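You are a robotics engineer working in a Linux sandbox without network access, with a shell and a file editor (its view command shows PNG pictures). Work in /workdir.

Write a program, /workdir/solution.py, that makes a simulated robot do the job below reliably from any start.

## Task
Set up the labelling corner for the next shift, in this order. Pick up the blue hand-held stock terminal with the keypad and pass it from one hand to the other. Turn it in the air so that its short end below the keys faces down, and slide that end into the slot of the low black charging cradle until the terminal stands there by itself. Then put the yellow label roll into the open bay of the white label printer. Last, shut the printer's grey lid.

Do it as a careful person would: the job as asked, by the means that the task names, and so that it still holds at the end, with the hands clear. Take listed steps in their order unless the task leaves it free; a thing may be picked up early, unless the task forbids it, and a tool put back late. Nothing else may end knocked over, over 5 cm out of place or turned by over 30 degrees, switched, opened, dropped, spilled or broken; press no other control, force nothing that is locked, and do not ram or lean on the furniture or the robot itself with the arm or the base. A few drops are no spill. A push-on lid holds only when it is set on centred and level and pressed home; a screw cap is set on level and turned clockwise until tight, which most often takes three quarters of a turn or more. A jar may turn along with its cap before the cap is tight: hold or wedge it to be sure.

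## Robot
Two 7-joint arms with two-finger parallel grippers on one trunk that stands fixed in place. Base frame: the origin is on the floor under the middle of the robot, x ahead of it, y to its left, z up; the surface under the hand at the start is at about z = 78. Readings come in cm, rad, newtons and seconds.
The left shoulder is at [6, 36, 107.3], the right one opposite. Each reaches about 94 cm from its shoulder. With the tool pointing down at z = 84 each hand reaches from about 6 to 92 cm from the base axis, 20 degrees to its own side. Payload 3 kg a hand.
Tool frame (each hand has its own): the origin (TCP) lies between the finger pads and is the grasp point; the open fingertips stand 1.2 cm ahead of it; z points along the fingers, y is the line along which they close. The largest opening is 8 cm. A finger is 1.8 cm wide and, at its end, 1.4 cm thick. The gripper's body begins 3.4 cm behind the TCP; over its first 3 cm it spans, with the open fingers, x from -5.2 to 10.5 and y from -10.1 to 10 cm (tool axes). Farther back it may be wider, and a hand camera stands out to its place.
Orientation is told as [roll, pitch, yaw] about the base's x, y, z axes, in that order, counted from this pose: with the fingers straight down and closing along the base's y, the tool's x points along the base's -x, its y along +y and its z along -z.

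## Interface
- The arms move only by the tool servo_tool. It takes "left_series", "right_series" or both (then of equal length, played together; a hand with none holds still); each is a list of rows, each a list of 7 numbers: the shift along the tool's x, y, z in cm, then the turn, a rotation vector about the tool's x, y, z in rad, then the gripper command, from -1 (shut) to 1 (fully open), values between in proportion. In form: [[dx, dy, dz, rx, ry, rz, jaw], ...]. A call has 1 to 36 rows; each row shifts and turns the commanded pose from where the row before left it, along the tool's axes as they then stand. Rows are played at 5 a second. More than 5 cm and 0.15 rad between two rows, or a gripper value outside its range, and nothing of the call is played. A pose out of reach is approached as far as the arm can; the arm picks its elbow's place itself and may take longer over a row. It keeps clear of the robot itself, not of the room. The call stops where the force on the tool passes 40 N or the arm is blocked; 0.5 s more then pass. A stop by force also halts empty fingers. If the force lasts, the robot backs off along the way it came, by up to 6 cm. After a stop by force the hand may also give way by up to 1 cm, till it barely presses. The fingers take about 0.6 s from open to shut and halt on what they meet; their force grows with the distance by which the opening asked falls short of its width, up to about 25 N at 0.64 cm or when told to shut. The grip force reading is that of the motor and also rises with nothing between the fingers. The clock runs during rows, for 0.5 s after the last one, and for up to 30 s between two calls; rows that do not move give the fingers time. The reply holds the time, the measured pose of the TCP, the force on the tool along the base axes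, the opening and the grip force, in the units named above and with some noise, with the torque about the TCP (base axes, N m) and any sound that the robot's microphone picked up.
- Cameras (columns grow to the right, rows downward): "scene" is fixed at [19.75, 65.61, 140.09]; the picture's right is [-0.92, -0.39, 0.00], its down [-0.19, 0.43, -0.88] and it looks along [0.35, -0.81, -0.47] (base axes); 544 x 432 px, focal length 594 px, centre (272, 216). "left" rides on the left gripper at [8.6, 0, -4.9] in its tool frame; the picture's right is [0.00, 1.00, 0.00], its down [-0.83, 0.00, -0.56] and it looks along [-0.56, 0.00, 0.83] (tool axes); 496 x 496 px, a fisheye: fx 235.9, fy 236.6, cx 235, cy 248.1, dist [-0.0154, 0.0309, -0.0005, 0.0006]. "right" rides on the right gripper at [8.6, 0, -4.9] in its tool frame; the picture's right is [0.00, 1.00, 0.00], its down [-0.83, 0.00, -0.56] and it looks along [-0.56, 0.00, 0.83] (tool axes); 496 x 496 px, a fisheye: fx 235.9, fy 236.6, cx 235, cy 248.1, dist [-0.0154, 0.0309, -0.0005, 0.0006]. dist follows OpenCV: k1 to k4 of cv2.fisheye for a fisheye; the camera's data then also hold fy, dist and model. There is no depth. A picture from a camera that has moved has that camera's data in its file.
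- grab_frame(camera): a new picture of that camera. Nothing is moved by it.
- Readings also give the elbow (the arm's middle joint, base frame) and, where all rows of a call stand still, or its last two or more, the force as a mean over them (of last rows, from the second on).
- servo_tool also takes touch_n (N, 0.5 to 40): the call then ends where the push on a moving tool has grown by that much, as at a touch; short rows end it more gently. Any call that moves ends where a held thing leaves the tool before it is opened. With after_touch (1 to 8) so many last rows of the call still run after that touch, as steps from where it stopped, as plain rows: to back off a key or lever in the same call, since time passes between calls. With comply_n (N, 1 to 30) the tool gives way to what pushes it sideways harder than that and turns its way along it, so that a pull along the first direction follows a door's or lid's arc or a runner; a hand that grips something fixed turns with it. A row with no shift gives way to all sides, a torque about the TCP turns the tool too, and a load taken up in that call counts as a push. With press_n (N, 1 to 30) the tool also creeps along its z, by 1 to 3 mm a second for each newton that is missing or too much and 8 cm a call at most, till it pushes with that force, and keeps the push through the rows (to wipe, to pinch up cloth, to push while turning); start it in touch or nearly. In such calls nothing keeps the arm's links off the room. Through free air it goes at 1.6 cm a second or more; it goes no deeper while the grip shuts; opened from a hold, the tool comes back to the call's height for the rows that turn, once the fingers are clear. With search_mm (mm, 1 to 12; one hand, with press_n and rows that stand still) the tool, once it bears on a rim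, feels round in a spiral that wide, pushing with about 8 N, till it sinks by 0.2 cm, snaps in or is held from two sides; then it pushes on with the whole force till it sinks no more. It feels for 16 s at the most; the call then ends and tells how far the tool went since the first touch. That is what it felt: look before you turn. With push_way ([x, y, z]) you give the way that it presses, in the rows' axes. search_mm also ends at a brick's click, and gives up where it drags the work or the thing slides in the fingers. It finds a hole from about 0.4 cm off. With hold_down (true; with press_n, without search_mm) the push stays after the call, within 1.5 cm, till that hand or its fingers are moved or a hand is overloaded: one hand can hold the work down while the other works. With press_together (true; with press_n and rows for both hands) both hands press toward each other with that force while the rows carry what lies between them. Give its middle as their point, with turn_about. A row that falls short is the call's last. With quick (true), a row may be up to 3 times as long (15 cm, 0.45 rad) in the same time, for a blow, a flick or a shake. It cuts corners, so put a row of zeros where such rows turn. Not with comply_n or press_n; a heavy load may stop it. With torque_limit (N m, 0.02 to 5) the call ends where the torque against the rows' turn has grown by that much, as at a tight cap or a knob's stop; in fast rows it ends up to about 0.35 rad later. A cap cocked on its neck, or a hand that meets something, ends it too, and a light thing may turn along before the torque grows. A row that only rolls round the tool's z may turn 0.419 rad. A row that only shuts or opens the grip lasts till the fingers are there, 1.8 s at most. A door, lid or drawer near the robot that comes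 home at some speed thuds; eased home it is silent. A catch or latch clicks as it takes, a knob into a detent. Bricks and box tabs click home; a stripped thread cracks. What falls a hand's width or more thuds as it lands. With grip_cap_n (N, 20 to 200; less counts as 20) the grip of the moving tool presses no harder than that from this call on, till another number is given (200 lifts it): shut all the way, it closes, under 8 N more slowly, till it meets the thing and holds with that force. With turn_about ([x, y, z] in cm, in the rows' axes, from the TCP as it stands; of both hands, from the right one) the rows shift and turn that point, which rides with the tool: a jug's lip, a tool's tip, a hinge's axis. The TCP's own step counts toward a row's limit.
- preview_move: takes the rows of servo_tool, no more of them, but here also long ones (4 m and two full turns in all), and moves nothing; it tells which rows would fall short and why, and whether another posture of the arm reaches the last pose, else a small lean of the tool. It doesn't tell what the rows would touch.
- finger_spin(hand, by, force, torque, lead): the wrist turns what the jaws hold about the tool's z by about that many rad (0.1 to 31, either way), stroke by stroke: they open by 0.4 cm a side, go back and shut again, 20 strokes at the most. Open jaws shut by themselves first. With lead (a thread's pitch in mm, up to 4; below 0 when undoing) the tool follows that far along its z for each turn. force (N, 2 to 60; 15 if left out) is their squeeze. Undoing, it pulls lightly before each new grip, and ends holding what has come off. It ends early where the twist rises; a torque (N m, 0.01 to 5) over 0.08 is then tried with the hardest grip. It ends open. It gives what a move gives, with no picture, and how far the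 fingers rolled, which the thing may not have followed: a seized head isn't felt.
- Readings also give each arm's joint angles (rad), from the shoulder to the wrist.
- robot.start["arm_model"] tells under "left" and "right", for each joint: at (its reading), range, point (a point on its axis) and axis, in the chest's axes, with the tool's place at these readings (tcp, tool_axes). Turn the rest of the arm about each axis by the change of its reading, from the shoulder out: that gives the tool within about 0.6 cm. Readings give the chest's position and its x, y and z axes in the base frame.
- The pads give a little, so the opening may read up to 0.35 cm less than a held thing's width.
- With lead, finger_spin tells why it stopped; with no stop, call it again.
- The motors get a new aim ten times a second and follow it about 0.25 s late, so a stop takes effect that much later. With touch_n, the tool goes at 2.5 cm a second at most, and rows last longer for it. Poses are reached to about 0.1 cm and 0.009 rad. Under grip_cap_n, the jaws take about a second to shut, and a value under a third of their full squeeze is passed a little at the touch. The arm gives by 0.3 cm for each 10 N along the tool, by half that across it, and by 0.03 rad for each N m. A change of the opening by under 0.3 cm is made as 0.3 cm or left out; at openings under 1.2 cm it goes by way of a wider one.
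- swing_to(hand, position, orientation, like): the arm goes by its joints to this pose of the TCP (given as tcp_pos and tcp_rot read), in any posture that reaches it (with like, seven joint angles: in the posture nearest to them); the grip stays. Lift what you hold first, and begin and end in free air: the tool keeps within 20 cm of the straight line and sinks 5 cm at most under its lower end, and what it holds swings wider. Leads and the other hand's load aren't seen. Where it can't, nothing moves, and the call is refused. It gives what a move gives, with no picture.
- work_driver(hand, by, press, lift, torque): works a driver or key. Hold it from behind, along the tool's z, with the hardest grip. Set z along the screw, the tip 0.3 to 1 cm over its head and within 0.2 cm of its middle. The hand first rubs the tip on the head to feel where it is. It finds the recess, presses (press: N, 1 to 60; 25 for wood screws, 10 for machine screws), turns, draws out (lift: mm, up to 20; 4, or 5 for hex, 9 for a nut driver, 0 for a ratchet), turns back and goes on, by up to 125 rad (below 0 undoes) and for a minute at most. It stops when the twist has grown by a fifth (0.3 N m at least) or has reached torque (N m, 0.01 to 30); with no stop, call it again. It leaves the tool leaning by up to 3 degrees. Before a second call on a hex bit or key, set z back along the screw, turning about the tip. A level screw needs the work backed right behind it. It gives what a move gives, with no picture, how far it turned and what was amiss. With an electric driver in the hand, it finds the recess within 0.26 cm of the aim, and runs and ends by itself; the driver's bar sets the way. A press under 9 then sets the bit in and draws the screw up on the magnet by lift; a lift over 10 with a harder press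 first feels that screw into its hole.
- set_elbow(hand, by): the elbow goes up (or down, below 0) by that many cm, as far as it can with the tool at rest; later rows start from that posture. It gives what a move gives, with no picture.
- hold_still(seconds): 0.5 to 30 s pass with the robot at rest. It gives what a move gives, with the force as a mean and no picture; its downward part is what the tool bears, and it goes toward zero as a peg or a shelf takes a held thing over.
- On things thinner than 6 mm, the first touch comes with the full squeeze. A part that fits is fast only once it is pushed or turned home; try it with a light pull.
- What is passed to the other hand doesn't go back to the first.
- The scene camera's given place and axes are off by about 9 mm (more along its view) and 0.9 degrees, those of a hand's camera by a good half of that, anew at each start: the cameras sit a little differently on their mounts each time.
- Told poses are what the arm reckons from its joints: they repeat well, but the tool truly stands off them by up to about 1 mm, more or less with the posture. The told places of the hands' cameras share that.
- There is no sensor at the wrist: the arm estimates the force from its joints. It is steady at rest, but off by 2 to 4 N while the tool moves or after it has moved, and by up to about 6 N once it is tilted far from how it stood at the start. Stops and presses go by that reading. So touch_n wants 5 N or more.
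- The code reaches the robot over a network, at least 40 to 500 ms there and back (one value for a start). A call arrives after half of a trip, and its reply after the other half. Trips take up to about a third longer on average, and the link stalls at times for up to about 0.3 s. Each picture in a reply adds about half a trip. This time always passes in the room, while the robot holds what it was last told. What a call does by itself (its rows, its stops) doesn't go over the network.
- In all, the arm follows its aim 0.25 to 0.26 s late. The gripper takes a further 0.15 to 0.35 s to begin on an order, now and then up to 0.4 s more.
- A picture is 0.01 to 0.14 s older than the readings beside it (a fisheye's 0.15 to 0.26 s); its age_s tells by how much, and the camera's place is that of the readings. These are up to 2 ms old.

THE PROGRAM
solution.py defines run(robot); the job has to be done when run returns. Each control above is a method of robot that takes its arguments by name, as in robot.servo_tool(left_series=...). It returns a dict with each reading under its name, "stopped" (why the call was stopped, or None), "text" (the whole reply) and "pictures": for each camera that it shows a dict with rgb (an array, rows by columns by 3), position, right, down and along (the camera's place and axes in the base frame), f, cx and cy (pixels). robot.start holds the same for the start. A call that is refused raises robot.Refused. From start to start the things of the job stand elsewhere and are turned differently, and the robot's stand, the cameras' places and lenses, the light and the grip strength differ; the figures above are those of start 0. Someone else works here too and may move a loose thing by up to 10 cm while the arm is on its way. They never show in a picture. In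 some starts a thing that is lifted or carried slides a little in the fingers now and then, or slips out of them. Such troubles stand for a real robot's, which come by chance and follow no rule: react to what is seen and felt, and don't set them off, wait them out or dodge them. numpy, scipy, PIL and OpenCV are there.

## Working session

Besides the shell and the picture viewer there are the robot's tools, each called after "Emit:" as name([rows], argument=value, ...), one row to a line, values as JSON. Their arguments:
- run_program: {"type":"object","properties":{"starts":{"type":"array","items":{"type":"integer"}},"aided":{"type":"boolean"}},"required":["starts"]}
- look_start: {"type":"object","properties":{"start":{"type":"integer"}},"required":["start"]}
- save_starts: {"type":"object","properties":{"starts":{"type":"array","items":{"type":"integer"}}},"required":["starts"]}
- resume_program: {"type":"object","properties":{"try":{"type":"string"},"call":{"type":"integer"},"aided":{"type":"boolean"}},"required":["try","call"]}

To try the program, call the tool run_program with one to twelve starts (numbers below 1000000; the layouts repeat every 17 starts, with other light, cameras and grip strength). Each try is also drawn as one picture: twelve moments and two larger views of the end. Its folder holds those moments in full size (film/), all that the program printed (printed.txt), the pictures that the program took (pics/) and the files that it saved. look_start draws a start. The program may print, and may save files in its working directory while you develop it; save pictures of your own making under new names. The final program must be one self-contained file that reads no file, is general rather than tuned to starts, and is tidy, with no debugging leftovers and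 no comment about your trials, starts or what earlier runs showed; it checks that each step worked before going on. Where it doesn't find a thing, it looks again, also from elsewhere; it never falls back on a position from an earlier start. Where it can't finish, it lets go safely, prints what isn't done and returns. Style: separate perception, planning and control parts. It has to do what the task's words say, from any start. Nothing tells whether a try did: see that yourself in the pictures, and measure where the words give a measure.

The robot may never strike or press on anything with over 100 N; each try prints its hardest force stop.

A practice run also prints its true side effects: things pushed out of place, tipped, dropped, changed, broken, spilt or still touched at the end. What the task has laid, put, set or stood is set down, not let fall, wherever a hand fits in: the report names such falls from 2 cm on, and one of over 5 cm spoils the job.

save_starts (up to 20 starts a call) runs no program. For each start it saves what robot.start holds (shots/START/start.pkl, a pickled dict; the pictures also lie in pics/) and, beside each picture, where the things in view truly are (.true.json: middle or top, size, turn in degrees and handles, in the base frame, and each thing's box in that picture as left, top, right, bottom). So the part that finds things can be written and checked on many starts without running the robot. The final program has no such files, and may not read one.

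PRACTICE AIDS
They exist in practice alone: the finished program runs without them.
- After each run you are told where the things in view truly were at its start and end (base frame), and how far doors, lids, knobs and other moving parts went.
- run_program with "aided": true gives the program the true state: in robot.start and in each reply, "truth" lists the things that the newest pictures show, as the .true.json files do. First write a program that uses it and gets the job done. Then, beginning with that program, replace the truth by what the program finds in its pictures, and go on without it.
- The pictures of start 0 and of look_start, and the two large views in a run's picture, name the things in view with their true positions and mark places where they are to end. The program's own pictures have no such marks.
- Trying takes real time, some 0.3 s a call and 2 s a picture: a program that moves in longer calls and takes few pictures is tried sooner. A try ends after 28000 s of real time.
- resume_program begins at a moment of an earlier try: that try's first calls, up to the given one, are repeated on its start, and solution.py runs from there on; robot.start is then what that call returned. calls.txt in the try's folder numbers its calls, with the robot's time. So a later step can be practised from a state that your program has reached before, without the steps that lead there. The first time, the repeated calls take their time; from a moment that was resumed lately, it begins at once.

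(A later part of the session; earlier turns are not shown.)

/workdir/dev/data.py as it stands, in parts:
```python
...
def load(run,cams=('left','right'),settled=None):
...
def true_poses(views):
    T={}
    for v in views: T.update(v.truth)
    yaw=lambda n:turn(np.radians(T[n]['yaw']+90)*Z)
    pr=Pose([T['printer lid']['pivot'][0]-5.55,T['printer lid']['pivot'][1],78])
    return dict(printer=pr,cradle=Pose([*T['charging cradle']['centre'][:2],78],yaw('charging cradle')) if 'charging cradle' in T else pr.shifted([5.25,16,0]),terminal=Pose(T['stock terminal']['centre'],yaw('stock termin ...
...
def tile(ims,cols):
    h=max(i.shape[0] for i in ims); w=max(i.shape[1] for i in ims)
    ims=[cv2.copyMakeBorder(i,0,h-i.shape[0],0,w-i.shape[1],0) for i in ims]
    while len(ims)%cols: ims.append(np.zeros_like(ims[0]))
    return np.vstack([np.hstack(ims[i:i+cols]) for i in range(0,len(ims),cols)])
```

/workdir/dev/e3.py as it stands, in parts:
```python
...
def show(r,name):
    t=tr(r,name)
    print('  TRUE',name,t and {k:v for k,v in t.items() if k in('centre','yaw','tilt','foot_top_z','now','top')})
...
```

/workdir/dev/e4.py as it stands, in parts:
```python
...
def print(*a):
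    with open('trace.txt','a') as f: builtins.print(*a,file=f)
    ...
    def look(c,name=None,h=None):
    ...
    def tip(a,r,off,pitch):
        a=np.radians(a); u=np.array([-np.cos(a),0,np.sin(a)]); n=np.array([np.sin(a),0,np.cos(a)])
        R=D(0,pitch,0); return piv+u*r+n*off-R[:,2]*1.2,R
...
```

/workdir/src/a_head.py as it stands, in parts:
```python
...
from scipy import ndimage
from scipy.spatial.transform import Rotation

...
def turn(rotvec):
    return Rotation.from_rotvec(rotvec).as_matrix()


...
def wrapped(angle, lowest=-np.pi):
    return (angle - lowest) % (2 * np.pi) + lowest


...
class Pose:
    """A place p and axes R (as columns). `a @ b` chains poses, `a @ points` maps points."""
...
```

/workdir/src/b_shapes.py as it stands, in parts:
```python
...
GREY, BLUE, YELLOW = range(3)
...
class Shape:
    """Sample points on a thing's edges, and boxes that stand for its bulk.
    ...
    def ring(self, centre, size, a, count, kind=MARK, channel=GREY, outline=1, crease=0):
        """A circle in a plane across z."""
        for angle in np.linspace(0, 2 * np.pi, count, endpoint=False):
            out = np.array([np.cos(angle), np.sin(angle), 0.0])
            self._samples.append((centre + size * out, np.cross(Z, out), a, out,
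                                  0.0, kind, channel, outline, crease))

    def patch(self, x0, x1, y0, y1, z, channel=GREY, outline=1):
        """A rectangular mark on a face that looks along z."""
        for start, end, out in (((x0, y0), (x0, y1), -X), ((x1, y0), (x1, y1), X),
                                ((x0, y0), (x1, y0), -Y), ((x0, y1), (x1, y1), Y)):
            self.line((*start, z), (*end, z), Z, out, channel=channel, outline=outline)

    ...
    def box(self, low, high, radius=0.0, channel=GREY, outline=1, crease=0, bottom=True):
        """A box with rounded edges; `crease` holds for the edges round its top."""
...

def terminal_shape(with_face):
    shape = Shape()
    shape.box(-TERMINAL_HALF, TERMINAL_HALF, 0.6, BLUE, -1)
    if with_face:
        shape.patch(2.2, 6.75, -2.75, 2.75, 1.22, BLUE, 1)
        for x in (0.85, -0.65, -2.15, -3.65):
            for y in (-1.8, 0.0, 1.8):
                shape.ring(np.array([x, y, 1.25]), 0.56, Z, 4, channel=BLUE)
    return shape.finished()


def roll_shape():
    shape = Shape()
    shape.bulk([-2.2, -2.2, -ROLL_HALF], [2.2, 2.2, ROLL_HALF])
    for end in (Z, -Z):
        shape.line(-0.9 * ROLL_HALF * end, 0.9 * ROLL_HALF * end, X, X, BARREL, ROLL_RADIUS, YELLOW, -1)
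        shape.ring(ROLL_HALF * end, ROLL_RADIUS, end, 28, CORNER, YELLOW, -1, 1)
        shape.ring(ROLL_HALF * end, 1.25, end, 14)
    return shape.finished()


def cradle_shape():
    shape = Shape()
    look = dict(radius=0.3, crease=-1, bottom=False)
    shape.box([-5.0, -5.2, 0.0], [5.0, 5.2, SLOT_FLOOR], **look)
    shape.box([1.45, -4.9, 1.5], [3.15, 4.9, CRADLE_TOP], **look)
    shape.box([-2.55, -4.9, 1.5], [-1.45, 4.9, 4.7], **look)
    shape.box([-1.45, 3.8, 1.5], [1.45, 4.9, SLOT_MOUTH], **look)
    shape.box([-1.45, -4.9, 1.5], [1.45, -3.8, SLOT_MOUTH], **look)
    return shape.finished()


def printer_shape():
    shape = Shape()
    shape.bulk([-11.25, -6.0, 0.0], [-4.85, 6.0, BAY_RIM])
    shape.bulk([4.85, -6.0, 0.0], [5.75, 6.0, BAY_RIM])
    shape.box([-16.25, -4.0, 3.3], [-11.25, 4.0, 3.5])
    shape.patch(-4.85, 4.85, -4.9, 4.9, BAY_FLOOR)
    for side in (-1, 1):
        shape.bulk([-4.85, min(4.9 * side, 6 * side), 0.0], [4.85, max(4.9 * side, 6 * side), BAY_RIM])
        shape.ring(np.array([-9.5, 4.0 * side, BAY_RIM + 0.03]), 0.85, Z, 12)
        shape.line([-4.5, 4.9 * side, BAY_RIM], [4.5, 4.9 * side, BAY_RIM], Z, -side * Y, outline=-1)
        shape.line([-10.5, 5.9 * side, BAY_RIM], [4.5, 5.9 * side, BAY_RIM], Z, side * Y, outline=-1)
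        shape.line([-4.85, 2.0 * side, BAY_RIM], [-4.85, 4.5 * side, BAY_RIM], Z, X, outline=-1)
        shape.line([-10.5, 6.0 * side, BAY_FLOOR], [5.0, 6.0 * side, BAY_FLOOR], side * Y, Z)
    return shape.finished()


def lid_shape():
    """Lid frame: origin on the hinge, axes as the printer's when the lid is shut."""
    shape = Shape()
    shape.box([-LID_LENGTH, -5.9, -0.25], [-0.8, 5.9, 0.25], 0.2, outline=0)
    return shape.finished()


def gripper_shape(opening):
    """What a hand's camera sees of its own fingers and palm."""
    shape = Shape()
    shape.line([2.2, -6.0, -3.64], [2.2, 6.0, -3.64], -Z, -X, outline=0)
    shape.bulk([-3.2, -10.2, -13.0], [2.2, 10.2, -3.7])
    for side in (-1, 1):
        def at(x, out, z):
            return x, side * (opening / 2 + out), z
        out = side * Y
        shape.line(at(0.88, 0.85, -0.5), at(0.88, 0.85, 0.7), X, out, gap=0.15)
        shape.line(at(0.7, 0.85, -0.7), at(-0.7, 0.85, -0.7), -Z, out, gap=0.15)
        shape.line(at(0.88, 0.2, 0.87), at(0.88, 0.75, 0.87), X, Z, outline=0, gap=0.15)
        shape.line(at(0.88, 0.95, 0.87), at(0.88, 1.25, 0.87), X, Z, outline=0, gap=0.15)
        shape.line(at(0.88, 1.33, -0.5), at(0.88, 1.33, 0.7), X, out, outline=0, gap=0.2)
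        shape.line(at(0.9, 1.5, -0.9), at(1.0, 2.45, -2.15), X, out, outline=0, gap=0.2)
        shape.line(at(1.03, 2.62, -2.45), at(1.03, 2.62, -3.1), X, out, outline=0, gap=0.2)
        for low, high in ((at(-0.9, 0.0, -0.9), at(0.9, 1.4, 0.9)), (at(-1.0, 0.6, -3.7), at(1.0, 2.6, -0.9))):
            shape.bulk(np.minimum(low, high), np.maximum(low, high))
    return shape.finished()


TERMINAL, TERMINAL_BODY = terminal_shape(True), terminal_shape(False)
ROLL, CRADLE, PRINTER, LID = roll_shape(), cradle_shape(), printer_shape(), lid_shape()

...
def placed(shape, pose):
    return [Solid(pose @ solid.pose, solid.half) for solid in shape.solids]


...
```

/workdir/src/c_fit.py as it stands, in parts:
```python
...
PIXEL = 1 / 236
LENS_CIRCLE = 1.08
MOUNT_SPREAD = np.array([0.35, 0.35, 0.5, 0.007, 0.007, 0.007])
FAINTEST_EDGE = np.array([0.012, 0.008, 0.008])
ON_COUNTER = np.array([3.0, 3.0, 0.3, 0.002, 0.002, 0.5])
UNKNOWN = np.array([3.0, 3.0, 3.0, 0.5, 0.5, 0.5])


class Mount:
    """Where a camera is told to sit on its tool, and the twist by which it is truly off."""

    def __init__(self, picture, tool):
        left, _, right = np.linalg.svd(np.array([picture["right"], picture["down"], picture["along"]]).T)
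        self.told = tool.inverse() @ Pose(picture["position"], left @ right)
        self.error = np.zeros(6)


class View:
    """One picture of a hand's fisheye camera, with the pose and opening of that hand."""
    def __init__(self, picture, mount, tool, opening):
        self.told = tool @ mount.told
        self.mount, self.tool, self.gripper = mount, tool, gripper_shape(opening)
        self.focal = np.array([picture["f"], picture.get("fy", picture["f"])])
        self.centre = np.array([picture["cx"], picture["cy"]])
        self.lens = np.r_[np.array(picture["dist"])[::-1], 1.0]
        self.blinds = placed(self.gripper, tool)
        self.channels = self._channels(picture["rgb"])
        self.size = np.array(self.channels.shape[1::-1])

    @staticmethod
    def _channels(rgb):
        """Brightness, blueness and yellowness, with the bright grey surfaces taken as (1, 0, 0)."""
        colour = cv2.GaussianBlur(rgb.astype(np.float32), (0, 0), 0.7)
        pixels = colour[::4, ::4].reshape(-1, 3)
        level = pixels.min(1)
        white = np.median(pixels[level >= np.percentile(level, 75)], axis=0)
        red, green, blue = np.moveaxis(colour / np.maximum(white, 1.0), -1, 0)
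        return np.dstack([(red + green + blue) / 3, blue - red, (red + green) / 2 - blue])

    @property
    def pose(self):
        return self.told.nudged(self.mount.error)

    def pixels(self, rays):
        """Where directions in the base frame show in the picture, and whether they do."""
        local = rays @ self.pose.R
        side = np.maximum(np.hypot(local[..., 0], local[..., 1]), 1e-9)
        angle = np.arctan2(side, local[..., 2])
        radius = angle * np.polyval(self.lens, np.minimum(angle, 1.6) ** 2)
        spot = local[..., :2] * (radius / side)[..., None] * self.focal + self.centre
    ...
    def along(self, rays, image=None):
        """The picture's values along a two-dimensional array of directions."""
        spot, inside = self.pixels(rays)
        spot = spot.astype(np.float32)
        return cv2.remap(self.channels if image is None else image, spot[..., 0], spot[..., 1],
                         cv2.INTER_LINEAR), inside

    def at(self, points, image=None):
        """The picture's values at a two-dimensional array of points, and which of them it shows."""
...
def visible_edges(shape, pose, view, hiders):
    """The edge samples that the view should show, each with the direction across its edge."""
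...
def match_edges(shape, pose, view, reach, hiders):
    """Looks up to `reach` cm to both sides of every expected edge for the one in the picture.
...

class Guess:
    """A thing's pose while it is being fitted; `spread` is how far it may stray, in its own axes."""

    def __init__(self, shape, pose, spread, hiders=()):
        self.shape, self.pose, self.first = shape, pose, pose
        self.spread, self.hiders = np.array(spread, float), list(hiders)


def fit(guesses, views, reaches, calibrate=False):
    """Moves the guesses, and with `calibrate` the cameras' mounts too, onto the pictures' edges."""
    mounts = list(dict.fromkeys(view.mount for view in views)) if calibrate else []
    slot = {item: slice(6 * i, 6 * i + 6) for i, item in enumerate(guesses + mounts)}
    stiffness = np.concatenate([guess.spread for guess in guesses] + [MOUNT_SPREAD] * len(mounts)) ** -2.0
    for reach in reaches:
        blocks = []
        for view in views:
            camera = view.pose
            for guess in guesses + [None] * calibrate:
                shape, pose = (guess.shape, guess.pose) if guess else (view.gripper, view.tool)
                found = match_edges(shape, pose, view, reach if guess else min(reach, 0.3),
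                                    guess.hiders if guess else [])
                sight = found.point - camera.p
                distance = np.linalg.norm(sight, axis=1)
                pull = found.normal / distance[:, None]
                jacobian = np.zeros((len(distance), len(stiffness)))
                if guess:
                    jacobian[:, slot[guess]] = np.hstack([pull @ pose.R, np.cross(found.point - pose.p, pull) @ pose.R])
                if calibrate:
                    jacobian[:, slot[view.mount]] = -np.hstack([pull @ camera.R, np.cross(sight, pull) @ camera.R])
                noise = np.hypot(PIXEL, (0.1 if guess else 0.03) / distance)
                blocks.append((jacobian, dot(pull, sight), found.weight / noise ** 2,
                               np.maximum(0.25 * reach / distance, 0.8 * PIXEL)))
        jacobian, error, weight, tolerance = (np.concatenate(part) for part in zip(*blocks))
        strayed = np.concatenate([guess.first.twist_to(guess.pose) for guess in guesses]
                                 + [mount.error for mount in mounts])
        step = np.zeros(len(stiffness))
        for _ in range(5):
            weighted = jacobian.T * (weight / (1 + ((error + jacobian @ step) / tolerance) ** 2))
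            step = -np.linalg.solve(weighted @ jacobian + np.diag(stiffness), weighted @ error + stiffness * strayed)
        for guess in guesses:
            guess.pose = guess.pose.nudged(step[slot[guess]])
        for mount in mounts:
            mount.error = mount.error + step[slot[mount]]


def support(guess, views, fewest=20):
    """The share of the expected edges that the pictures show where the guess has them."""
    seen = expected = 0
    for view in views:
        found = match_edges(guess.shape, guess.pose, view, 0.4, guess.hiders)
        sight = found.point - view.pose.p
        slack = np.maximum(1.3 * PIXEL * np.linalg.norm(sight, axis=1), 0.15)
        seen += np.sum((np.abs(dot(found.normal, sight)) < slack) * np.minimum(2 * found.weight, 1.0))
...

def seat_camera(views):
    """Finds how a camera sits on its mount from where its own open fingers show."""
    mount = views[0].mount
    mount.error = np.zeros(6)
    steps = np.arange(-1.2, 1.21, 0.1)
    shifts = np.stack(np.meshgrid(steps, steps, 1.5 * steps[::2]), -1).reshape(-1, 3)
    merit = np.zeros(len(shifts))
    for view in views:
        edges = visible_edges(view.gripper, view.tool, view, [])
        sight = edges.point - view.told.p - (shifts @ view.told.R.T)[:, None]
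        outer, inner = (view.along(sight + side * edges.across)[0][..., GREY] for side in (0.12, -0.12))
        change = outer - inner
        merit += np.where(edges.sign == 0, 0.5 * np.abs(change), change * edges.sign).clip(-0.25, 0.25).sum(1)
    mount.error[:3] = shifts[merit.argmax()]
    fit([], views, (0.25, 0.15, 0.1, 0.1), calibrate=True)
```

```bash
cd /workdir && python - <<'E'
s=open('src/b_shapes.py').read()
s=s.replace("shape.box(-TERMINAL_HALF, TERMINAL_HALF, 0.6, BLUE, -1)","shape.box(-TERMINAL_HALF, TERMINAL_HALF, 0.75, BLUE, -1)")
s=s.replace('''def terminal_shape(with_face):
    shape = Shape()
    shape.box(-TERMINAL_HALF, TERMINAL_HALF, 0.75, BLUE, -1)
    if with_face:
        shape.patch(2.2, 6.75, -2.75, 2.75, 1.22, BLUE, 1)
        for x in (0.85, -0.65, -2.15, -3.65):
            for y in (-1.8, 0.0, 1.8):
                shape.ring(np.array([x, y, 1.25]), 0.56, Z, 4, channel=BLUE)
''','''def terminal_shape():
    shape = Shape()
    shape.box(-TERMINAL_HALF, TERMINAL_HALF, 0.75, BLUE, -1)
    shape.patch(2.15, 6.7, -2.78, 2.78, 1.22, BLUE, 1)
    for x in (0.85, -0.65, -2.15, -3.65):
        for y in (-1.8, 0.0, 1.8):
            shape.ring(np.array([x, y, 1.25]), 0.56, Z, 4, channel=BLUE)
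''')
s=s.replace("TERMINAL, TERMINAL_BODY = terminal_shape(True), terminal_shape(False)\nROLL, CRADLE, PRINTER, LID = roll_shape(), cradle_shape(), printer_shape(), lid_shape()",
"TERMINAL, ROLL, CRADLE, PRINTER, LID = terminal_shape(), roll_shape(), cradle_shape(), printer_shape(), lid_shape()")
s=s.replace("shape.ring(ROLL_HALF * end, 1.25, end, 14)","shape.ring(ROLL_HALF * end, 1.2, end, 14)")
s=s.replace("[-2.55, -4.9, 1.5], [-1.45, 4.9, 4.7]","[-2.7, -4.9, 1.5], [-1.45, 4.9, 4.7]")
s=s.replace("[-4.85, 2.0 * side, BAY_RIM], [-4.85, 4.5 * side, BAY_RIM]","[-5.0, 2.0 * side, BAY_RIM], [-5.0, 4.5 * side, BAY_RIM]")
s=s.replace("at(0.88, 0.85, -0.5), at(0.88, 0.85, 0.7)","at(0.88, 0.92, -0.5), at(0.88, 0.92, 0.7)")
s=s.replace("at(0.7, 0.85, -0.7), at(-0.7, 0.85, -0.7)","at(0.7, 0.8, -0.7), at(-0.7, 0.8, -0.7)")
s=s.replace("at(0.88, 1.33, -0.5), at(0.88, 1.33, 0.7)","at(0.88, 1.39, -0.5), at(0.88, 1.39, 0.7)")
s=s.replace("at(0.9, 1.5, -0.9), at(1.0, 2.45, -2.15)","at(0.9, 1.6, -0.9), at(1.0, 2.55, -2.15)")
s=s.replace("at(1.03, 2.62, -2.45), at(1.03, 2.62, -3.1)","at(1.03, 2.58, -2.45), at(1.03, 2.58, -3.1)")
open('src/b_shapes.py','w').write(s)

s=open('src/c_fit.py').read()
s=s.replace("MOUNT_SPREAD = np.array([0.35, 0.35, 0.5, 0.007, 0.007, 0.007])","MOUNT_SPREAD = np.array([0.2, 0.2, 0.3, 0.007, 0.007, 0.007])")
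s=s.replace("        self.error = np.zeros(6)\n\n\nclass View","        self.first, self.error = np.zeros(6), np.zeros(6)\n\n\nclass View")
a=s.index("            for guess in guesses + [None] * calibrate:"); b=s.index("        jacobian, error, weight, tolerance")
s=s[:a]+'''            for guess in guesses:
                found = match_edges(guess.shape, guess.pose, view, reach, guess.hiders)
                sight = found.point - camera.p
                distance = np.linalg.norm(sight, axis=1)
                pull = found.normal / distance[:, None]
                twist = np.cross(found.point - guess.pose.p, pull)
                jacobian = np.zeros((len(distance), len(stiffness)))
                jacobian[:, slot[guess]] = np.hstack([pull @ guess.pose.R, twist @ guess.pose.R])
                if calibrate:
                    jacobian[:, slot[view.mount]] = -np.hstack([pull @ camera.R, np.cross(sight, pull) @ camera.R])
                blocks.append((jacobian, dot(pull, sight), found.weight / (PIXEL ** 2 + (0.1 / distance) ** 2),
                               np.maximum(0.25 * reach / distance, 0.8 * PIXEL)))
'''+s[b:]
s=s.replace("+ [mount.error for mount in mounts])","+ [mount.error - mount.first for mount in mounts])")
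a=s.index("def seat_camera")
s=s[:a]+'''def seat_camera(views):
    """Finds roughly how a camera sits on its mount from where its own open fingers show."""
    mount = views[0].mount
    mount.error = np.zeros(6)
    steps = np.arange(-1.3, 1.31, 0.1)
    shifts = np.stack(np.meshgrid(steps, steps, 1.6 * steps), -1).reshape(-1, 3)
    merit = np.zeros(len(shifts))
    for view in views:
        edges = visible_edges(view.gripper, view.tool, view, [])
        sight = edges.point - view.told.p - (shifts @ view.told.R.T)[:, None]
        outer, inner = (view.along(sight + side * edges.across)[0][..., GREY] for side in (0.1, -0.1))
        change = outer - inner
        merit += np.where(edges.sign == 0, 0.5 * np.abs(change), change * edges.sign).clip(-0.25, 0.25).sum(1)
    mount.first = mount.error = np.r_[shifts[merit.argmax()], np.zeros(3)]


'''
s=s.replace('''        self.size = np.array(self.channels.shape[1::-1])
''','''        self.paints = self._paints(self.channels)
        self.size = np.array(self.channels.shape[1::-1])
''')
s=s.replace('''    @property
    def pose(self):
        return self.told.nudged''','''    @staticmethod
    def _paints(channels):
        """How well, from 0 to 1, each pixel passes for pale, blue, yellow and black."""
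        grey = channels[..., GREY]
        blue, yellow = channels[..., BLUE] / (grey + 0.1), channels[..., YELLOW] / (grey + 0.1)
        return np.dstack([ramp(grey, 0.35, 0.6) * ramp(np.abs(blue), 0.35, 0.2), ramp(blue, 0.25, 0.42),
                          ramp(yellow - 2 * np.abs(blue + yellow), 0.15, 0.4), ramp(grey, 0.3, 0.15)])

    @property
    def pose(self):
        return self.told.nudged''')
s=s.replace('''class Mount:''','''def ramp(value, none, full):
    return np.clip((value - none) / (full - none), 0.0, 1.0)


class Mount:''')
open('src/c_fit.py','w').write(s)
E
cat > src/d_find.py <<'E'
# ======================================================================================
# Perception: finding things on the counter
# ======================================================================================

PALE, BLACK = 0, 3
CELL = 0.5
MAP_X, MAP_Y = np.arange(10.0, 100.0, CELL), np.arange(-55.0, 40.0, CELL)

# A patch of colour that a thing shows from above: its height, its spots (x, y), the paint, and
# whether the spots have that paint or lack it.
Swatch = namedtuple("Swatch", "height spots paint present")
# One way to rest on the counter: the thing's pose at yaw 0, the yaws that differ, and its look.
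Rest = namedtuple("Rest", "pose yaws swatches")


def block(x0, x1, y0, y1):
    return np.stack(np.meshgrid(np.arange(x0, x1 + 0.01, CELL), np.arange(y0, y1 + 0.01, CELL)), -1).reshape(-1, 2)


def frame(x, y):
    spots = block(-x, x, -y, y)
    return spots[(np.abs(spots) > [x - 0.3, y - 0.3]).any(1)]


def disc(inner, outer, centres=((0.0, 0.0),)):
    spots = block(-8, 8, -8, 8)
    radius = np.linalg.norm(spots, axis=1)
    return np.concatenate([spots[(radius >= inner) & (radius <= outer)] + centre for centre in centres])


ALL_YAWS = np.radians(np.arange(0.0, 360.0, 7.5))
PRINTER_KEYS = ((-9.5, -4.0), (-9.5, 4.0))
ON_EDGE = [Swatch(7.0, block(-7, 7, -0.5, 0.5), BLUE, True), Swatch(3.5, block(-7, 7, -0.5, 0.5), BLUE, True),
           Swatch(7.0, frame(9.5, 2.5), BLUE, False)]
RESTS = {
    TERMINAL: [
        Rest(Pose(1.2 * Z), ALL_YAWS, [Swatch(2.4, block(-7, 1.5, -3, 3), BLUE, True),
                                       Swatch(2.4, block(3, 6, -2, 2), BLUE, False),
                                       Swatch(1.2, frame(10, 5.5), BLUE, False)]),
        Rest(Pose(1.2 * Z, turn(np.pi * X)), ALL_YAWS, [Swatch(2.4, block(-7, 7, -3, 3), BLUE, True),
                                                        Swatch(2.4, block(3, 6, -2, 2), BLUE, True),
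                                                        Swatch(2.4, block(-6, -3, -2, 2), BLUE, True),
                                                        Swatch(1.2, frame(10, 5.5), BLUE, False)]),
        Rest(Pose(3.5 * Z, turn(np.pi / 2 * X)), ALL_YAWS, ON_EDGE),
        Rest(Pose(3.5 * Z, turn(-np.pi / 2 * X)), ALL_YAWS, ON_EDGE)],
    ROLL: [
        Rest(Pose(3.1 * Z), [0.0], [Swatch(0.7, disc(0, 2.8), YELLOW, True), Swatch(6.2, disc(1.7, 2.7), PALE, True),
                                    Swatch(6.2, disc(0, 0.8), PALE, False)]),
        Rest(Pose(3.1 * Z, turn(np.pi / 2 * Y)), ALL_YAWS[:24], [Swatch(5.7, block(-2.5, 2.5, -2, 2), YELLOW, True),
                                                                 Swatch(3.1, disc(5.5, 6), YELLOW, False)])],
    CRADLE: [
        Rest(Pose(), ALL_YAWS, [Swatch(1.8, block(-4.5, 4.5, -4.5, 4.5), BLACK, True),
                                Swatch(7.7, block(2, 2.5, -4.5, 4.5), BLACK, True),
                                Swatch(7.7, block(-5, -3, -4.5, 4.5), BLACK, False),
                                Swatch(1.8, frame(7.5, 7.5), BLACK, False)])],
    PRINTER: [
        Rest(Pose(), ALL_YAWS, [Swatch(9.0, disc(0, 0.5, PRINTER_KEYS), PALE, False),
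                                Swatch(9.0, disc(1.4, 1.8, PRINTER_KEYS), PALE, True),
                                Swatch(9.0, block(-10.5, -8.5, -2, 2), PALE, True),
                                Swatch(3.5, block(-16, -13, -3.5, 3.5), PALE, False),
                                Swatch(3.5, np.r_[block(-16, -13, -6, -5), block(-16, -13, 5, 6)], PALE, True),
                                Swatch(1.4, block(-2, 4, -3, 3), PALE, False)])]}


def plane(height):
    return np.stack(np.broadcast_arrays(MAP_X[:, None], MAP_Y[None, :], COUNTER_Z + height), -1)


def paint_map(views, height):
    """The paints of a level plane as the views see it; steep and near views count most."""
    points = plane(height)
    total, weights = 0.0, 1e-9
    for view in views:
        paints, shown = view.at(points, view.paints)
        weight = (shown / np.linalg.norm(points - view.pose.p, axis=-1) ** 2)[..., None]
        total, weights = total + weight * paints, weights + weight
    return (total / weights).astype(np.float32)


def likely_poses(rest, maps, count):
    """The poses at which the paint maps look most like this rest, each with its score."""
    scores = np.ones((len(rest.yaws), len(MAP_X), len(MAP_Y)), np.float32)
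    for score, yaw in zip(scores, rest.yaws):
        for swatch in rest.swatches:
            cells = np.round(swatch.spots @ turn(yaw * Z)[:2, :2].T / CELL).astype(int)
            middle = np.abs(cells).max()
            kernel = np.zeros((2 * middle + 1,) * 2, np.float32)
            np.add.at(kernel, tuple((cells + middle).T), 1 / len(cells))
            share = cv2.filter2D(maps[swatch.height][..., swatch.paint], -1, kernel, borderType=cv2.BORDER_CONSTANT)
            score *= np.clip(share if swatch.present else 1 - share, 0.0, 1.0)
    peaks = np.argwhere((scores == ndimage.maximum_filter(scores, 7, mode="wrap")) & (scores > 0.03))
    peaks = peaks[np.argsort(-scores[tuple(peaks.T)])[:count]]
    return [(scores[k, i, j], Pose([MAP_X[i], MAP_Y[j], COUNTER_Z], turn(rest.yaws[k] * Z)) @ rest.pose)
            for k, i, j in peaks]


def resting(shape, pose, hiders=()):
    """A guess that may slide and turn on what it rests on, but hardly rise or tip."""
    upright = np.abs(pose.R[2]) > 0.9
    return Guess(shape, pose, np.r_[np.where(upright, 0.2, 3.0), np.where(upright, 0.5, 0.003)], hiders)


def search_counter(shape, views, hiders):
    """The best guess of where the thing rests on the counter, or None."""
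    heights = {swatch.height for rest in RESTS[shape] for swatch in rest.swatches}
    maps = {height: paint_map(views, height) for height in heights}
    seeds = sorted((seed for rest in RESTS[shape] for seed in likely_poses(rest, maps, 5)), key=lambda seed: -seed[0])
    best, best_merit = None, 0.0
    for score, pose in seeds[:8]:
        guess = resting(shape, pose, hiders)
        fit([guess], views, (1.2, 0.8, 0.5, 0.3, 0.3))
        share = support(guess, views)
        merit = share * score ** 0.25
        if DEBUG: print('   ', round(float(score), 2), round(share, 2), guess.pose.p, round(np.degrees(guess.pose.yaw)), guess.pose.R[2])
        if share > LEAST_SUPPORT and merit > best_merit:
            best, best_merit = guess, merit
    return best


E
cat > /tmp/t4.py <<'E'
exec(open('/workdir/dev/data.py').read())
import time
LEAST_SUPPORT=0.4
S=dict(printer=PRINTER,cradle=CRADLE,terminal=TERMINAL,roll=ROLL)
for run in [f'005_start{s}' for s in (1,2,7,11,13,14)]:
    DEBUG=run=='005_start13'
    V=load(run)[:8]; P=true_poses(V); t=time.time()
    for c in HANDS: seat_camera([v for v in V if v.cam==c])
    t1=time.time()
    G={n:search_counter(S[n],V,[]) for n in S}
    t2=time.time()
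    print(run,[n for n in G if G[n] is None]); G={n:g for n,g in G.items() if g}
    for n in G: G[n].hiders=sum([placed(S[m],G[m].pose) for m in G if m!=n],[])
    fit(list(G.values()),V,(0.8,0.5,0.3,0.3,0.2),True)
    print(' ',[(V[i].mount.first[:3],V[i].mount.error*[1,1,1,100,100,100]) for i in (0,4)],round(t1-t,1),round(t2-t1,1))
    print(' ',*[f"{n} {g.pose.p-P[n].p} {np.degrees(wrapped(g.pose.yaw-P[n].yaw)):.1f} {support(g,V):.2f}" for n,g in G.items()])
E
python /tmp/t4.py | sed 's/array//g'
```

```text
005_start1 ['cradle']
  [(([0.4 , 0.1 , 0.16]), ([ 0.51,  0.07,  0.21, -0.56,  0.71,  0.49])), (([ 0.  , -0.2 ,  0.16]), ([ 0.14, -0.17,  0.23,  0.23,  0.05, -0.01]))] 2.5 5.5
  printer [ 0.12 -0.06 -0.17] -0.2 0.97 terminal [-0.03  0.05 -0.06] 179.9 1.00 roll [-0.1  -0.04 -0.06] -34.7 0.93
005_start2 ['cradle']
  [(([ 0.2 ,  0.  , -0.16]), ([ 0.66, -0.07, -0.41, -0.1 , -1.09,  0.74])), (([ 0.3 ,  0.3 , -0.96]), ([ 0.39,  0.44, -1.08,  1.1 ,  0.21,  0.92]))] 3.0 5.8
  printer [-0.03 -0.01 -0.21] -0.3 0.89 terminal [-0.25  0.16 -0.03] -0.2 0.93 roll [-0.3   0.16  0.06] 61.6 0.89
005_start7 ['printer', 'cradle']
  [(([-0.6 ,  0.5 ,  0.32]), ([-0.59,  0.49,  0.21,  0.39, -0.33,  0.84])), (([0.4 , 0.1 , 0.96]), ([ 0.49, -0.01,  0.93, -0.6 , -0.14,  0.97]))] 2.6 5.5
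  terminal [-0.13 -0.02 -0.03] -0.0 0.97 roll [-0.09 -0.03 -0.06] -18.9 0.87
005_start11 ['cradle']
  [(([-0.3 , -0.3 , -0.32]), ([-0.2 , -0.28, -0.42,  1.05,  0.03,  0.54])), (([-0.5,  0.6,  0.8]), ([-0.36,  0.77,  0.88,  1.07, -0.91, -0.22]))] 2.6 5.3
  printer [ 0.03  0.02 -0.1 ] -0.2 0.97 terminal [-0.09  0.07 -0.02] -0.1 1.00 roll [-0.02  0.13 -0.02] 0.7 0.93
    0.17 0.25 [80.76 19.05 78.15] 80 [ 0. -0.  1.]
    0.16 0.19 [ 15.34 -23.59  78.17] 95 [-0.  0.  1.]
    0.16 0.26 [77.43 17.37 78.35] 89 [-0.  0.  1.]
    0.16 0.2 [14.03 38.26 77.97] 125 [0. 0. 1.]
    0.16 0.16 [10.19 37.92 77.89] 131 [ 0. -0.  1.]
    0.61 0.27 [81.51 19.69 78.5 ] 178 [ 0. -0.  1.]
    0.38 0.17 [71.94 36.8  78.48] -91 [-0. -0.  1.]
    0.33 0.16 [62.52 37.93 78.24] -97 [0. 0. 1.]
    0.28 0.16 [77.77 34.75 77.97] 126 [ 0. -0.  1.]
    0.28 0.21 [76.84 32.91 78.23] 98 [-0. -0.  1.]
    0.65 0.31 [43.91  7.5  79.32] -180 [-0.  0.  1.]
    0.63 0.3 [55.1   7.49 79.26] 0 [-0. -0.  1.]
    0.6 0.19 [45.46  9.43 78.85] 92 [-0.  0.  1.]
    0.6 0.2 [45.69  4.02 78.53] -87 [ 0. -0.  1.]
    0.57 0.18 [53.99  5.03 78.79] -63 [ 0. -0.  1.]
    0.49 0.73 [49.69  7.51 79.35] -180 [ 0. -0. -1.]
    0.49 0.73 [49.69  7.51 79.35] 0 [-0.  0. -1.]
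    0.25 0.3 [49.7   9.54 81.24] 0 [-0.  1. -0.]
    0.6 0.78 [ 63.1  -26.69  81.52] -2 [ 0. -0.  1.]
    0.54 0.28 [ 61.97 -24.23  80.96] -144 [-1. -0. -0.]
    0.51 0.22 [ 60.58 -24.13  80.74] -68 [-1.  0. -0.]
    0.19 0.2 [ 60.67 -24.79  81.13] 32 [ 0. -0.  1.]
    0.17 0.34 [ 92.26 -56.49  81.19] -52 [-1. -0. -0.]
    0.16 0.31 [ 92.07 -54.83  81.21] 48 [-1. -0.  0.]
    0.16 0.35 [ 92.31 -56.87  81.2 ] -33 [-1. -0. -0.]
    0.1 0.26 [ 64.33 -30.52  81.28] 7 [0. 0. 1.]
005_start13 ['printer', 'cradle']
  [(([-0.1 , -0.6 , -1.12]), ([ 0.14, -0.55, -1.04,  0.67,  0.35,  1.04])), (([-0.6 ,  0.3 , -1.28]), ([-0.56,  0.27, -1.08, -0.55,  0.68,  0.99]))] 2.5 5.7
  terminal [-0.04 -0.03 -0.06] 179.7 0.98 roll [-0.06 -0.2  -0.14] -34.6 0.95
005_start14 ['printer', 'cradle']
  [(([-0.1 , -0.3 ,  0.16]), ([ 0.02, -0.36,  0.1 ,  0.56,  0.04, -0.19])), (([0.  , 0.  , 0.32]), ([ 0.05, -0.  ,  0.27,  0.13, -0.11, -0.19]))] 2.6 5.5
  terminal [ 0.12  0.03 -0.06] -0.2 1.00 roll [ 0.06 -0.1   0.03] -15.7 0.94
```

```bash
cd /workdir && cat > /tmp/t5.py <<'E'
exec(open('/workdir/dev/data.py').read())
ims=[]
for run in [f'005_start{s}' for s in (13,7)]:
    V=load(run)[:8]
    for c in HANDS: seat_camera([v for v in V if v.cam==c])
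    for h,p in ((9,0),(3.5,0),(1.8,3),(7.7,3)):
        m=paint_map(V,h)[::-1,::-1,p]
        ims.append(cv2.resize((m*255).astype(np.uint8),None,fx=2.5,fy=2.5,interpolation=cv2.INTER_NEAREST))
cv2.imwrite('/tmp/m.png',tile(ims,4))
E
python /tmp/t5.py
```

```text
(no output)
```

View /tmp/m.png

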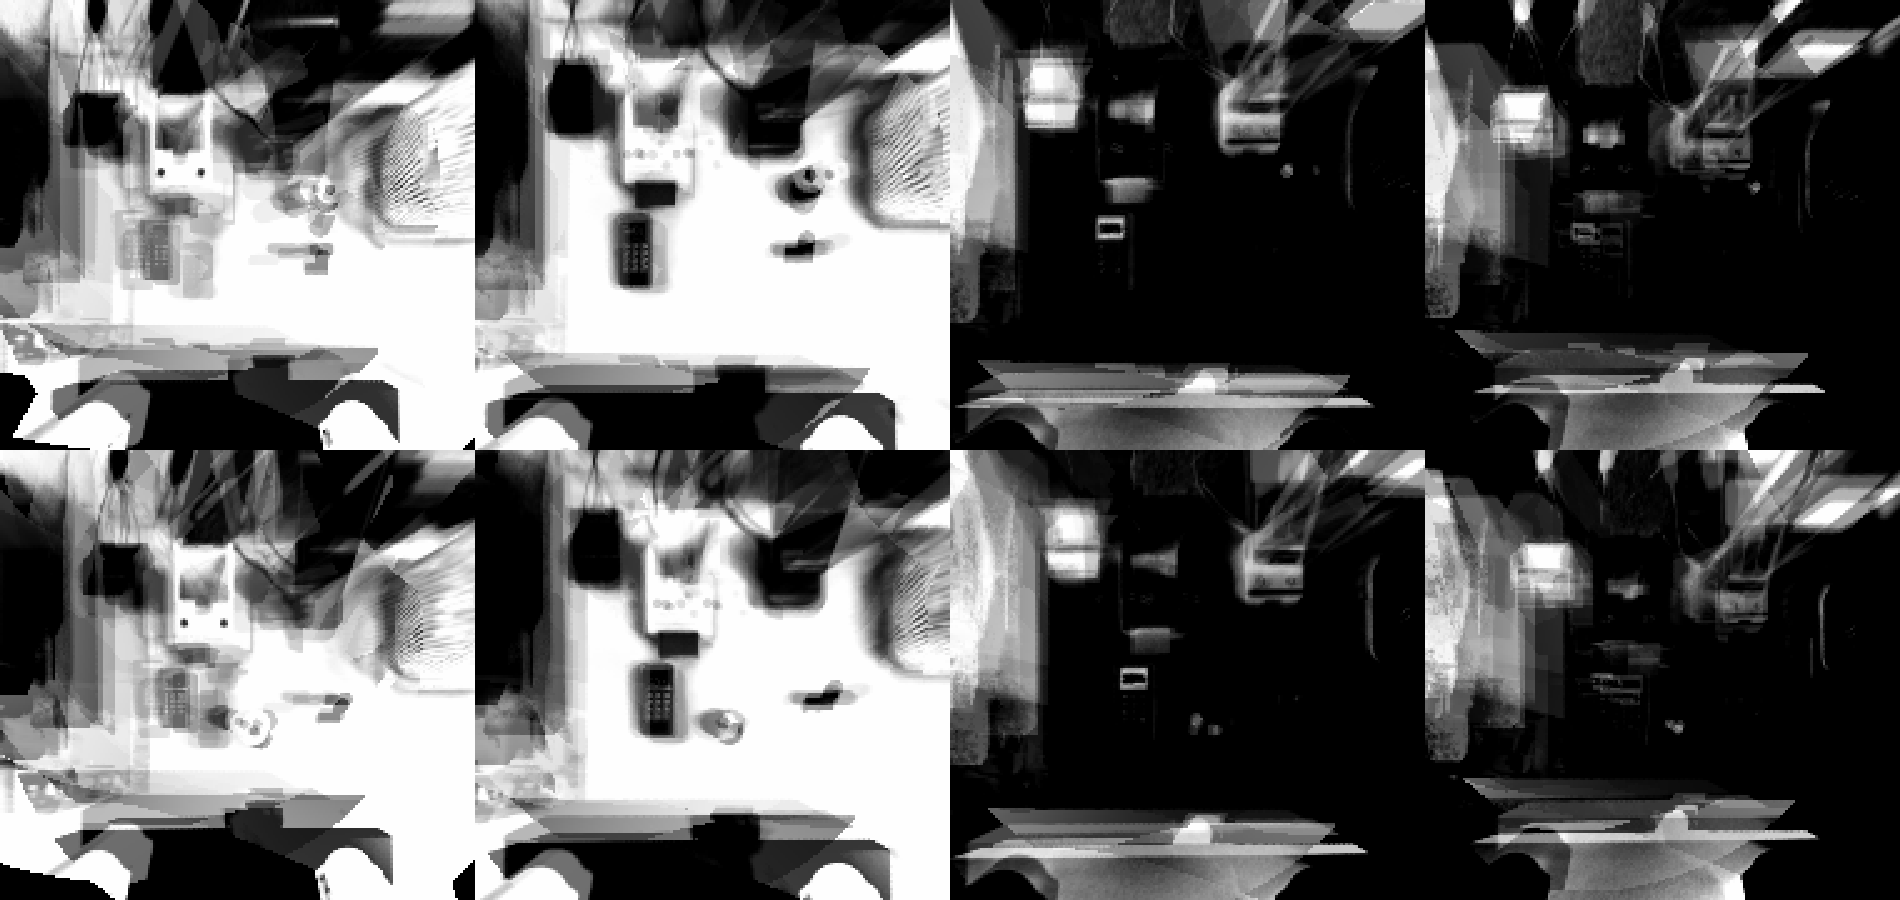

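```bash
cd /workdir && python - <<'E'
s=open('src/d_find.py').read()
a=s.index("        Rest(Pose(), ALL_YAWS, [Swatch(1.8, block(-4.5"); b=s.index("    PRINTER: [")
s=s[:a]+'''        Rest(Pose(), ALL_YAWS, [Swatch(1.8, frame(4.5, 4.5), BLACK, True),
                                Swatch(7.7, block(2, 2.5, -4.5, 4.5), BLACK, True),
                                Swatch(1.8, block(-6.5, -5.5, -5, 5), BLACK, False),
                                Swatch(1.8, block(-5, -1, -7, -6), BLACK, False),
                                Swatch(1.8, block(-5, -1, 6, 7), BLACK, False)])],
'''+s[b:]
open('src/d_find.py','w').write(s)
s=open('src/c_fit.py').read()
s=s.replace('''        return np.dstack([ramp(grey, 0.35, 0.6) * ramp(np.abs(blue), 0.35, 0.2), ramp(blue, 0.25, 0.42),
                          ramp(yellow - 2 * np.abs(blue + yellow), 0.15, 0.4), ramp(grey, 0.3, 0.15)])''','''        greenish = blue + yellow
        return np.dstack([ramp(grey, 0.35, 0.6) * ramp(np.abs(blue), 0.35, 0.2),
                          ramp(blue, 0.25, 0.42) * ramp(blue - 2 * greenish, 0.08, 0.2) * ramp(grey, 0.12, 0.25),
                          ramp(yellow - 2 * np.abs(greenish), 0.15, 0.4), ramp(grey, 0.35, 0.18)])''')
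open('src/c_fit.py','w').write(s)
E
cat > /tmp/t6.py <<'E'
exec(open('/workdir/dev/data.py').read())
S=dict(printer=PRINTER,cradle=CRADLE,terminal=TERMINAL,roll=ROLL)
for run in [f'005_start{s}' for s in (1,2,7,11,13,14)]:
    V=load(run)[:8]; P=true_poses(V)
    for c in HANDS: seat_camera([v for v in V if v.cam==c])
    o=[]
    for n in S:
        r=[]
        for sw in RESTS[S[n]][0].swatches:
            m=paint_map(V,sw.height)[...,sw.paint]; q=sw.spots+P[n].p[:2]
            val=ndimage.map_coordinates(m,[(q[:,0]-MAP_X[0])/CELL,(q[:,1]-MAP_Y[0])/CELL],order=1).mean()
            r.append(val if sw.present else 1-val)
        o.append(f'{n} {np.array(r)}')
    print(*o)
E
python /tmp/t6.py
```

```text
printer [0.75 1.   1.   0.91 0.79 0.36] cradle [0.82 0.48 0.72 0.82 0.73] terminal [0.68 0.7  1.  ] roll [0.66 0.96 0.87]
printer [0.76 0.98 0.98 0.84 0.75 0.39] cradle [0.87 0.63 0.72 0.82 0.82] terminal [0.7  0.74 1.  ] roll [0.61 0.99 0.93]
printer [0.69 1.   1.   0.87 0.69 0.27] cradle [0.81 0.3  0.6  0.81 0.73] terminal [0.7  0.53 1.  ] roll [0.42 1.   0.9 ]
printer [0.68 0.99 1.   0.87 0.82 0.35] cradle [0.78 0.52 0.92 0.87 0.85] terminal [0.73 0.92 1.  ] roll [0.74 0.99 0.87]
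printer [0.56 0.97 1.   0.91 0.67 0.31] cradle [0.84 0.49 0.58 0.72 0.73] terminal [0.7  0.81 1.  ] roll [0.82 0.91 0.55]
printer [0.75 0.99 0.97 0.81 0.7  0.35] cradle [0.86 0.66 0.89 0.77 0.78] terminal [0.7  0.92 1.  ] roll [0.83 0.99 0.87]
```

```bash
cd /workdir && python - <<'E'
s=open('src/d_find.py').read()
s=s.replace('''PALE, True),
                                Swatch(1.4, block(-2, 4, -3, 3), PALE, False)])]}''','''PALE, True),
                                Swatch(9.0, np.r_[block(-4, 4, -5.5, -5.5), block(-4, 4, 5.5, 5.5)], PALE, True)])]}''')
s=s.replace("score *= np.clip(share if swatch.present else 1 - share, 0.0, 1.0)","score *= ramp(share if swatch.present else 1 - share, 0.2, 0.95)")
s=s.replace("                                Swatch(7.7, block(2, 2.5, -4.5, 4.5), BLACK, True),\n","                                Swatch(7.7, block(2, 2.5, -4.5, 4.5), PALE, False),\n")
s=s.replace("(scores > 0.03)","(scores > 0.02)")
open('src/d_find.py','w').write(s)
E
python /tmp/t4.py | sed 's/array//g'
```

```text
005_start1 []
  [(([0.4 , 0.1 , 0.16]), ([ 0.47,  0.03,  0.24, -0.74,  0.68,  0.47])), (([ 0.  , -0.2 ,  0.16]), ([ 0.09, -0.2 ,  0.25, -0.  ,  0.21,  0.09]))] 2.5 5.1
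  printer [ 0.14 -0.08 -0.11] -0.3 0.97 cradle [ 0.23 -0.07 -0.23] -0.4 0.80 terminal [ 0.01  0.03 -0.06] -0.2 0.98 roll [-0.04  0.01 -0.05] -18.3 0.93
005_start2 []
  [(([ 0.2 ,  0.  , -0.16]), ([ 0.63, -0.03, -0.38, -0.11, -1.1 ,  0.67])), (([ 0.3 ,  0.3 , -0.96]), ([ 0.32,  0.29, -1.08,  0.56,  0.4 ,  1.11]))] 2.6 5.3
  printer [-0.   -0.02 -0.16] -0.3 0.88 cradle [ 0.19  0.12 -0.28] -0.3 0.80 terminal [-0.2   0.15 -0.02] -0.3 0.92 roll [-0.22  0.17  0.13] 57.2 0.88
005_start7 []
  [(([-0.6 ,  0.5 ,  0.32]), ([-0.47,  0.53,  0.26,  0.5 , -0.51,  0.46])), (([0.4 , 0.1 , 0.96]), ([ 0.59,  0.03,  0.94, -0.71, -0.34,  0.81]))] 2.6 5.3
  printer [ 0.03 -0.02 -0.14] -0.1 0.97 cradle [ 0.01  0.02 -0.3 ] -0.0 0.76 terminal [-0.09 -0.02  0.02] 0.1 0.96 roll [-0.04 -0.    0.02] -7.7 0.87
005_start11 []
  [(([-0.3 , -0.3 , -0.32]), ([-0.23, -0.26, -0.38,  1.03,  0.04,  0.52])), (([-0.5,  0.6,  0.8]), ([-0.38,  0.74,  0.91,  0.89, -0.82, -0.04]))] 2.6 5.6
  printer [ 0.06  0.   -0.08] -0.2 0.96 cradle [ 0.11 -0.02 -0.21] -0.3 0.77 terminal [-0.05  0.06 -0.  ] -0.1 0.97 roll [0.05 0.12 0.02] -12.7 0.94
    0.38 0.71 [74.84  3.65 78.1 ] 0 [ 0. -0.  1.]
    0.15 0.17 [32.08 27.42 78.31] -26 [-0. -0.  1.]
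    0.14 0.18 [59.42 16.04 78.04] 102 [-0. -0.  1.]
    0.12 0.17 [23.08 22.68 77.68] -74 [-0. -0.  1.]
    0.12 0.16 [ 19.36 -47.55  78.12] -37 [ 0. -0.  1.]
    0.62 0.56 [79.81 19.69 78.05] 1 [ 0. -0.  1.]
    0.53 0.29 [78.48 17.81 78.33] 35 [-0.  0.  1.]
    0.44 0.18 [73.46 39.1  78.77] -90 [ 0. -0.  1.]
    0.37 0.34 [ 72.18 -19.75  77.58] 1 [0. 0. 1.]
    0.37 0.23 [ 76.1  -17.39  78.51] -44 [-0. -0.  1.]
    0.69 0.31 [43.91  7.5  79.32] -180 [-0.  0.  1.]
    0.6 0.66 [49.7   7.52 79.29] 0 [-0.  0.  1.]
    0.58 0.2 [45.69  4.02 78.53] -87 [ 0. -0.  1.]
    0.58 0.19 [45.46  9.43 78.85] 92 [-0.  0.  1.]
    0.55 0.2 [48.79  9.94 78.98] 37 [-0.  0.  1.]
    0.13 0.57 [47.24  7.5  79.34] -180 [ 0. -0. -1.]
    0.13 0.57 [47.24  7.5  79.34] 0 [-0.  0. -1.]
    0.1 0.21 [48.69  8.08 81.53] -153 [-0.  1. -0.]
    0.59 0.78 [ 63.1  -26.69  81.52] -2 [ 0. -0.  1.]
    0.5 0.28 [ 61.97 -24.23  80.96] -144 [-1. -0. -0.]
    0.46 0.22 [ 60.58 -24.13  80.74] -68 [-1.  0. -0.]
    0.11 0.2 [ 60.67 -24.79  81.13] 32 [ 0. -0.  1.]
    0.03 0.26 [ 64.38 -30.42  81.31] -18 [-0.  0.  1.]
005_start13 []
  [(([-0.1 , -0.6 , -1.12]), ([ 0.08, -0.51, -0.95,  0.71,  0.33,  0.87])), (([-0.6 ,  0.3 , -1.28]), ([-0.62,  0.31, -0.97, -0.61,  0.86,  0.77]))] 2.7 5.6
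  printer [ 0.09 -0.18 -0.18] -0.2 0.95 cradle [ 0.04 -0.15 -0.24] 0.0 0.74 terminal [-0.04 -0.11 -0.07] -0.1 0.95 roll [-0.04 -0.1  -0.06] -26.7 0.94
005_start14 []
  [(([-0.1 , -0.3 ,  0.16]), ([-0.02, -0.35,  0.23,  0.56, -0.02, -0.23])), (([0.  , 0.  , 0.32]), ([ 0.06,  0.02,  0.34,  0.03, -0.13, -0.17]))] 2.7 5.7
  printer [ 0.21 -0.09 -0.05] -0.3 0.98 cradle [ 0.3  -0.06 -0.19] -0.2 0.78 terminal [ 0.18  0.01 -0.07] -0.1 0.98 roll [ 0.09 -0.05  0.05] -18.0 0.94
```

```bash
cd /workdir && python - <<'E'
s=open('src/d_find.py').read()
s=s.replace('''                                       Swatch(2.4, block(3, 6, -2, 2), BLUE, False),
''','''                                       Swatch(2.4, block(3, 6, -2, 2), BLUE, False),
                                       Swatch(2.4, block(3, 7, -3, 3), PALE, False),
''')
a=s.index("def resting("); b=s.index("def search_counter")
s=s[:a]+s[b:]
s=s.replace("guess = resting(shape, pose, hiders)","guess = Guess(shape, pose, Z, ON_COUNTER, hiders)")
open('src/d_find.py','w').write(s)

s=open('src/c_fit.py').read()
a=s.index("class Guess:"); b=s.index("def fit(")
s=s[:a]+'''class Guess:
    """A thing's pose while it is being fitted. It may slide and turn on a plane with the given
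    normal; `leeway` tells how far it may slide, lift, turn and tip."""

    def __init__(self, shape, pose, normal, leeway, hiders=()):
        self.shape, self.pose, self.first, self.hiders = shape, pose, pose, list(hiders)
        along = np.outer(normal @ pose.R, normal @ pose.R)
        slide, lift, spin, tip = np.array(leeway) ** -2.0
        self.stiffness = block_diag(slide * (np.eye(3) - along) + lift * along,
                                    tip * (np.eye(3) - along) + spin * along)
        if shape is ROLL:
            self.stiffness[5, 5] += 1e8


'''+s[b:]
s=s.replace("stiffness = np.concatenate([guess.spread for guess in guesses] + [MOUNT_SPREAD] * len(mounts)) ** -2.0","stiffness = block_diag(*[guess.stiffness for guess in guesses], *[np.diag(MOUNT_SPREAD ** -2.0)] * len(mounts))")
s=s.replace("weighted @ jacobian + np.diag(stiffness), weighted @ error + stiffness * strayed","weighted @ jacobian + stiffness, weighted @ error + stiffness @ strayed")
s=s.replace('''ON_COUNTER = np.array([3.0, 3.0, 0.3, 0.002, 0.002, 0.5])
UNKNOWN = np.array([3.0, 3.0, 3.0, 0.5, 0.5, 0.5])
''','''ON_COUNTER = (3.0, 0.02, 0.5, 0.001)
IN_FINGERS = (1.5, 0.1, 0.3, 0.01)
LEAST_SUPPORT = 0.45
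''')
s=s.replace("np.hstack([pull @ guess.pose.R, twist @ guess.pose.R])","np.hstack([pull @ guess.pose.R, twist @ guess.pose.R])")
open('src/c_fit.py','w').write(s)
s=open('src/a_head.py').read()
s=s.replace("from scipy.spatial","from scipy.linalg import block_diag\nfrom scipy.spatial")
open('src/a_head.py','w').write(s)
E
cat > /tmp/t7.py <<'E'
exec(open('/workdir/dev/data.py').read())
DEBUG=False
def bare_mask(v):
    g=cv2.GaussianBlur(np.log(v.channels[...,GREY]+0.15),(0,0),1.2)
    e=np.hypot(cv2.Sobel(g,-1,1,0,scale=1/8),cv2.Sobel(g,-1,0,1,scale=1/8))
    pale=cv2.GaussianBlur(v.paints[...,PALE],(0,0),1)>0.3
    m=(pale&(e<0.018)).astype(np.uint8)
    m=cv2.morphologyEx(m,cv2.MORPH_OPEN,cv2.getStructuringElement(cv2.MORPH_ELLIPSE,(17,17)))
    return m.astype(np.float32)
if __name__=='__main__':
  ims=[]
  for run in [f'005_start{s}' for s in (13,14,7)]:
    V=load(run)[:8]
    for v in V[3:7]:
        im=np.clip(255*(v.rgb[...,::-1]/255.)**(1/1.4),0,255).astype(np.uint8); m=bare_mask(v)>0
        im[m]=im[m]*[0.6,1,0.6]; ims.append(im)
  cv2.imwrite('/tmp/m.png',tile(ims,4))
E
python /tmp/t7.py
```

```text
(no output)
```

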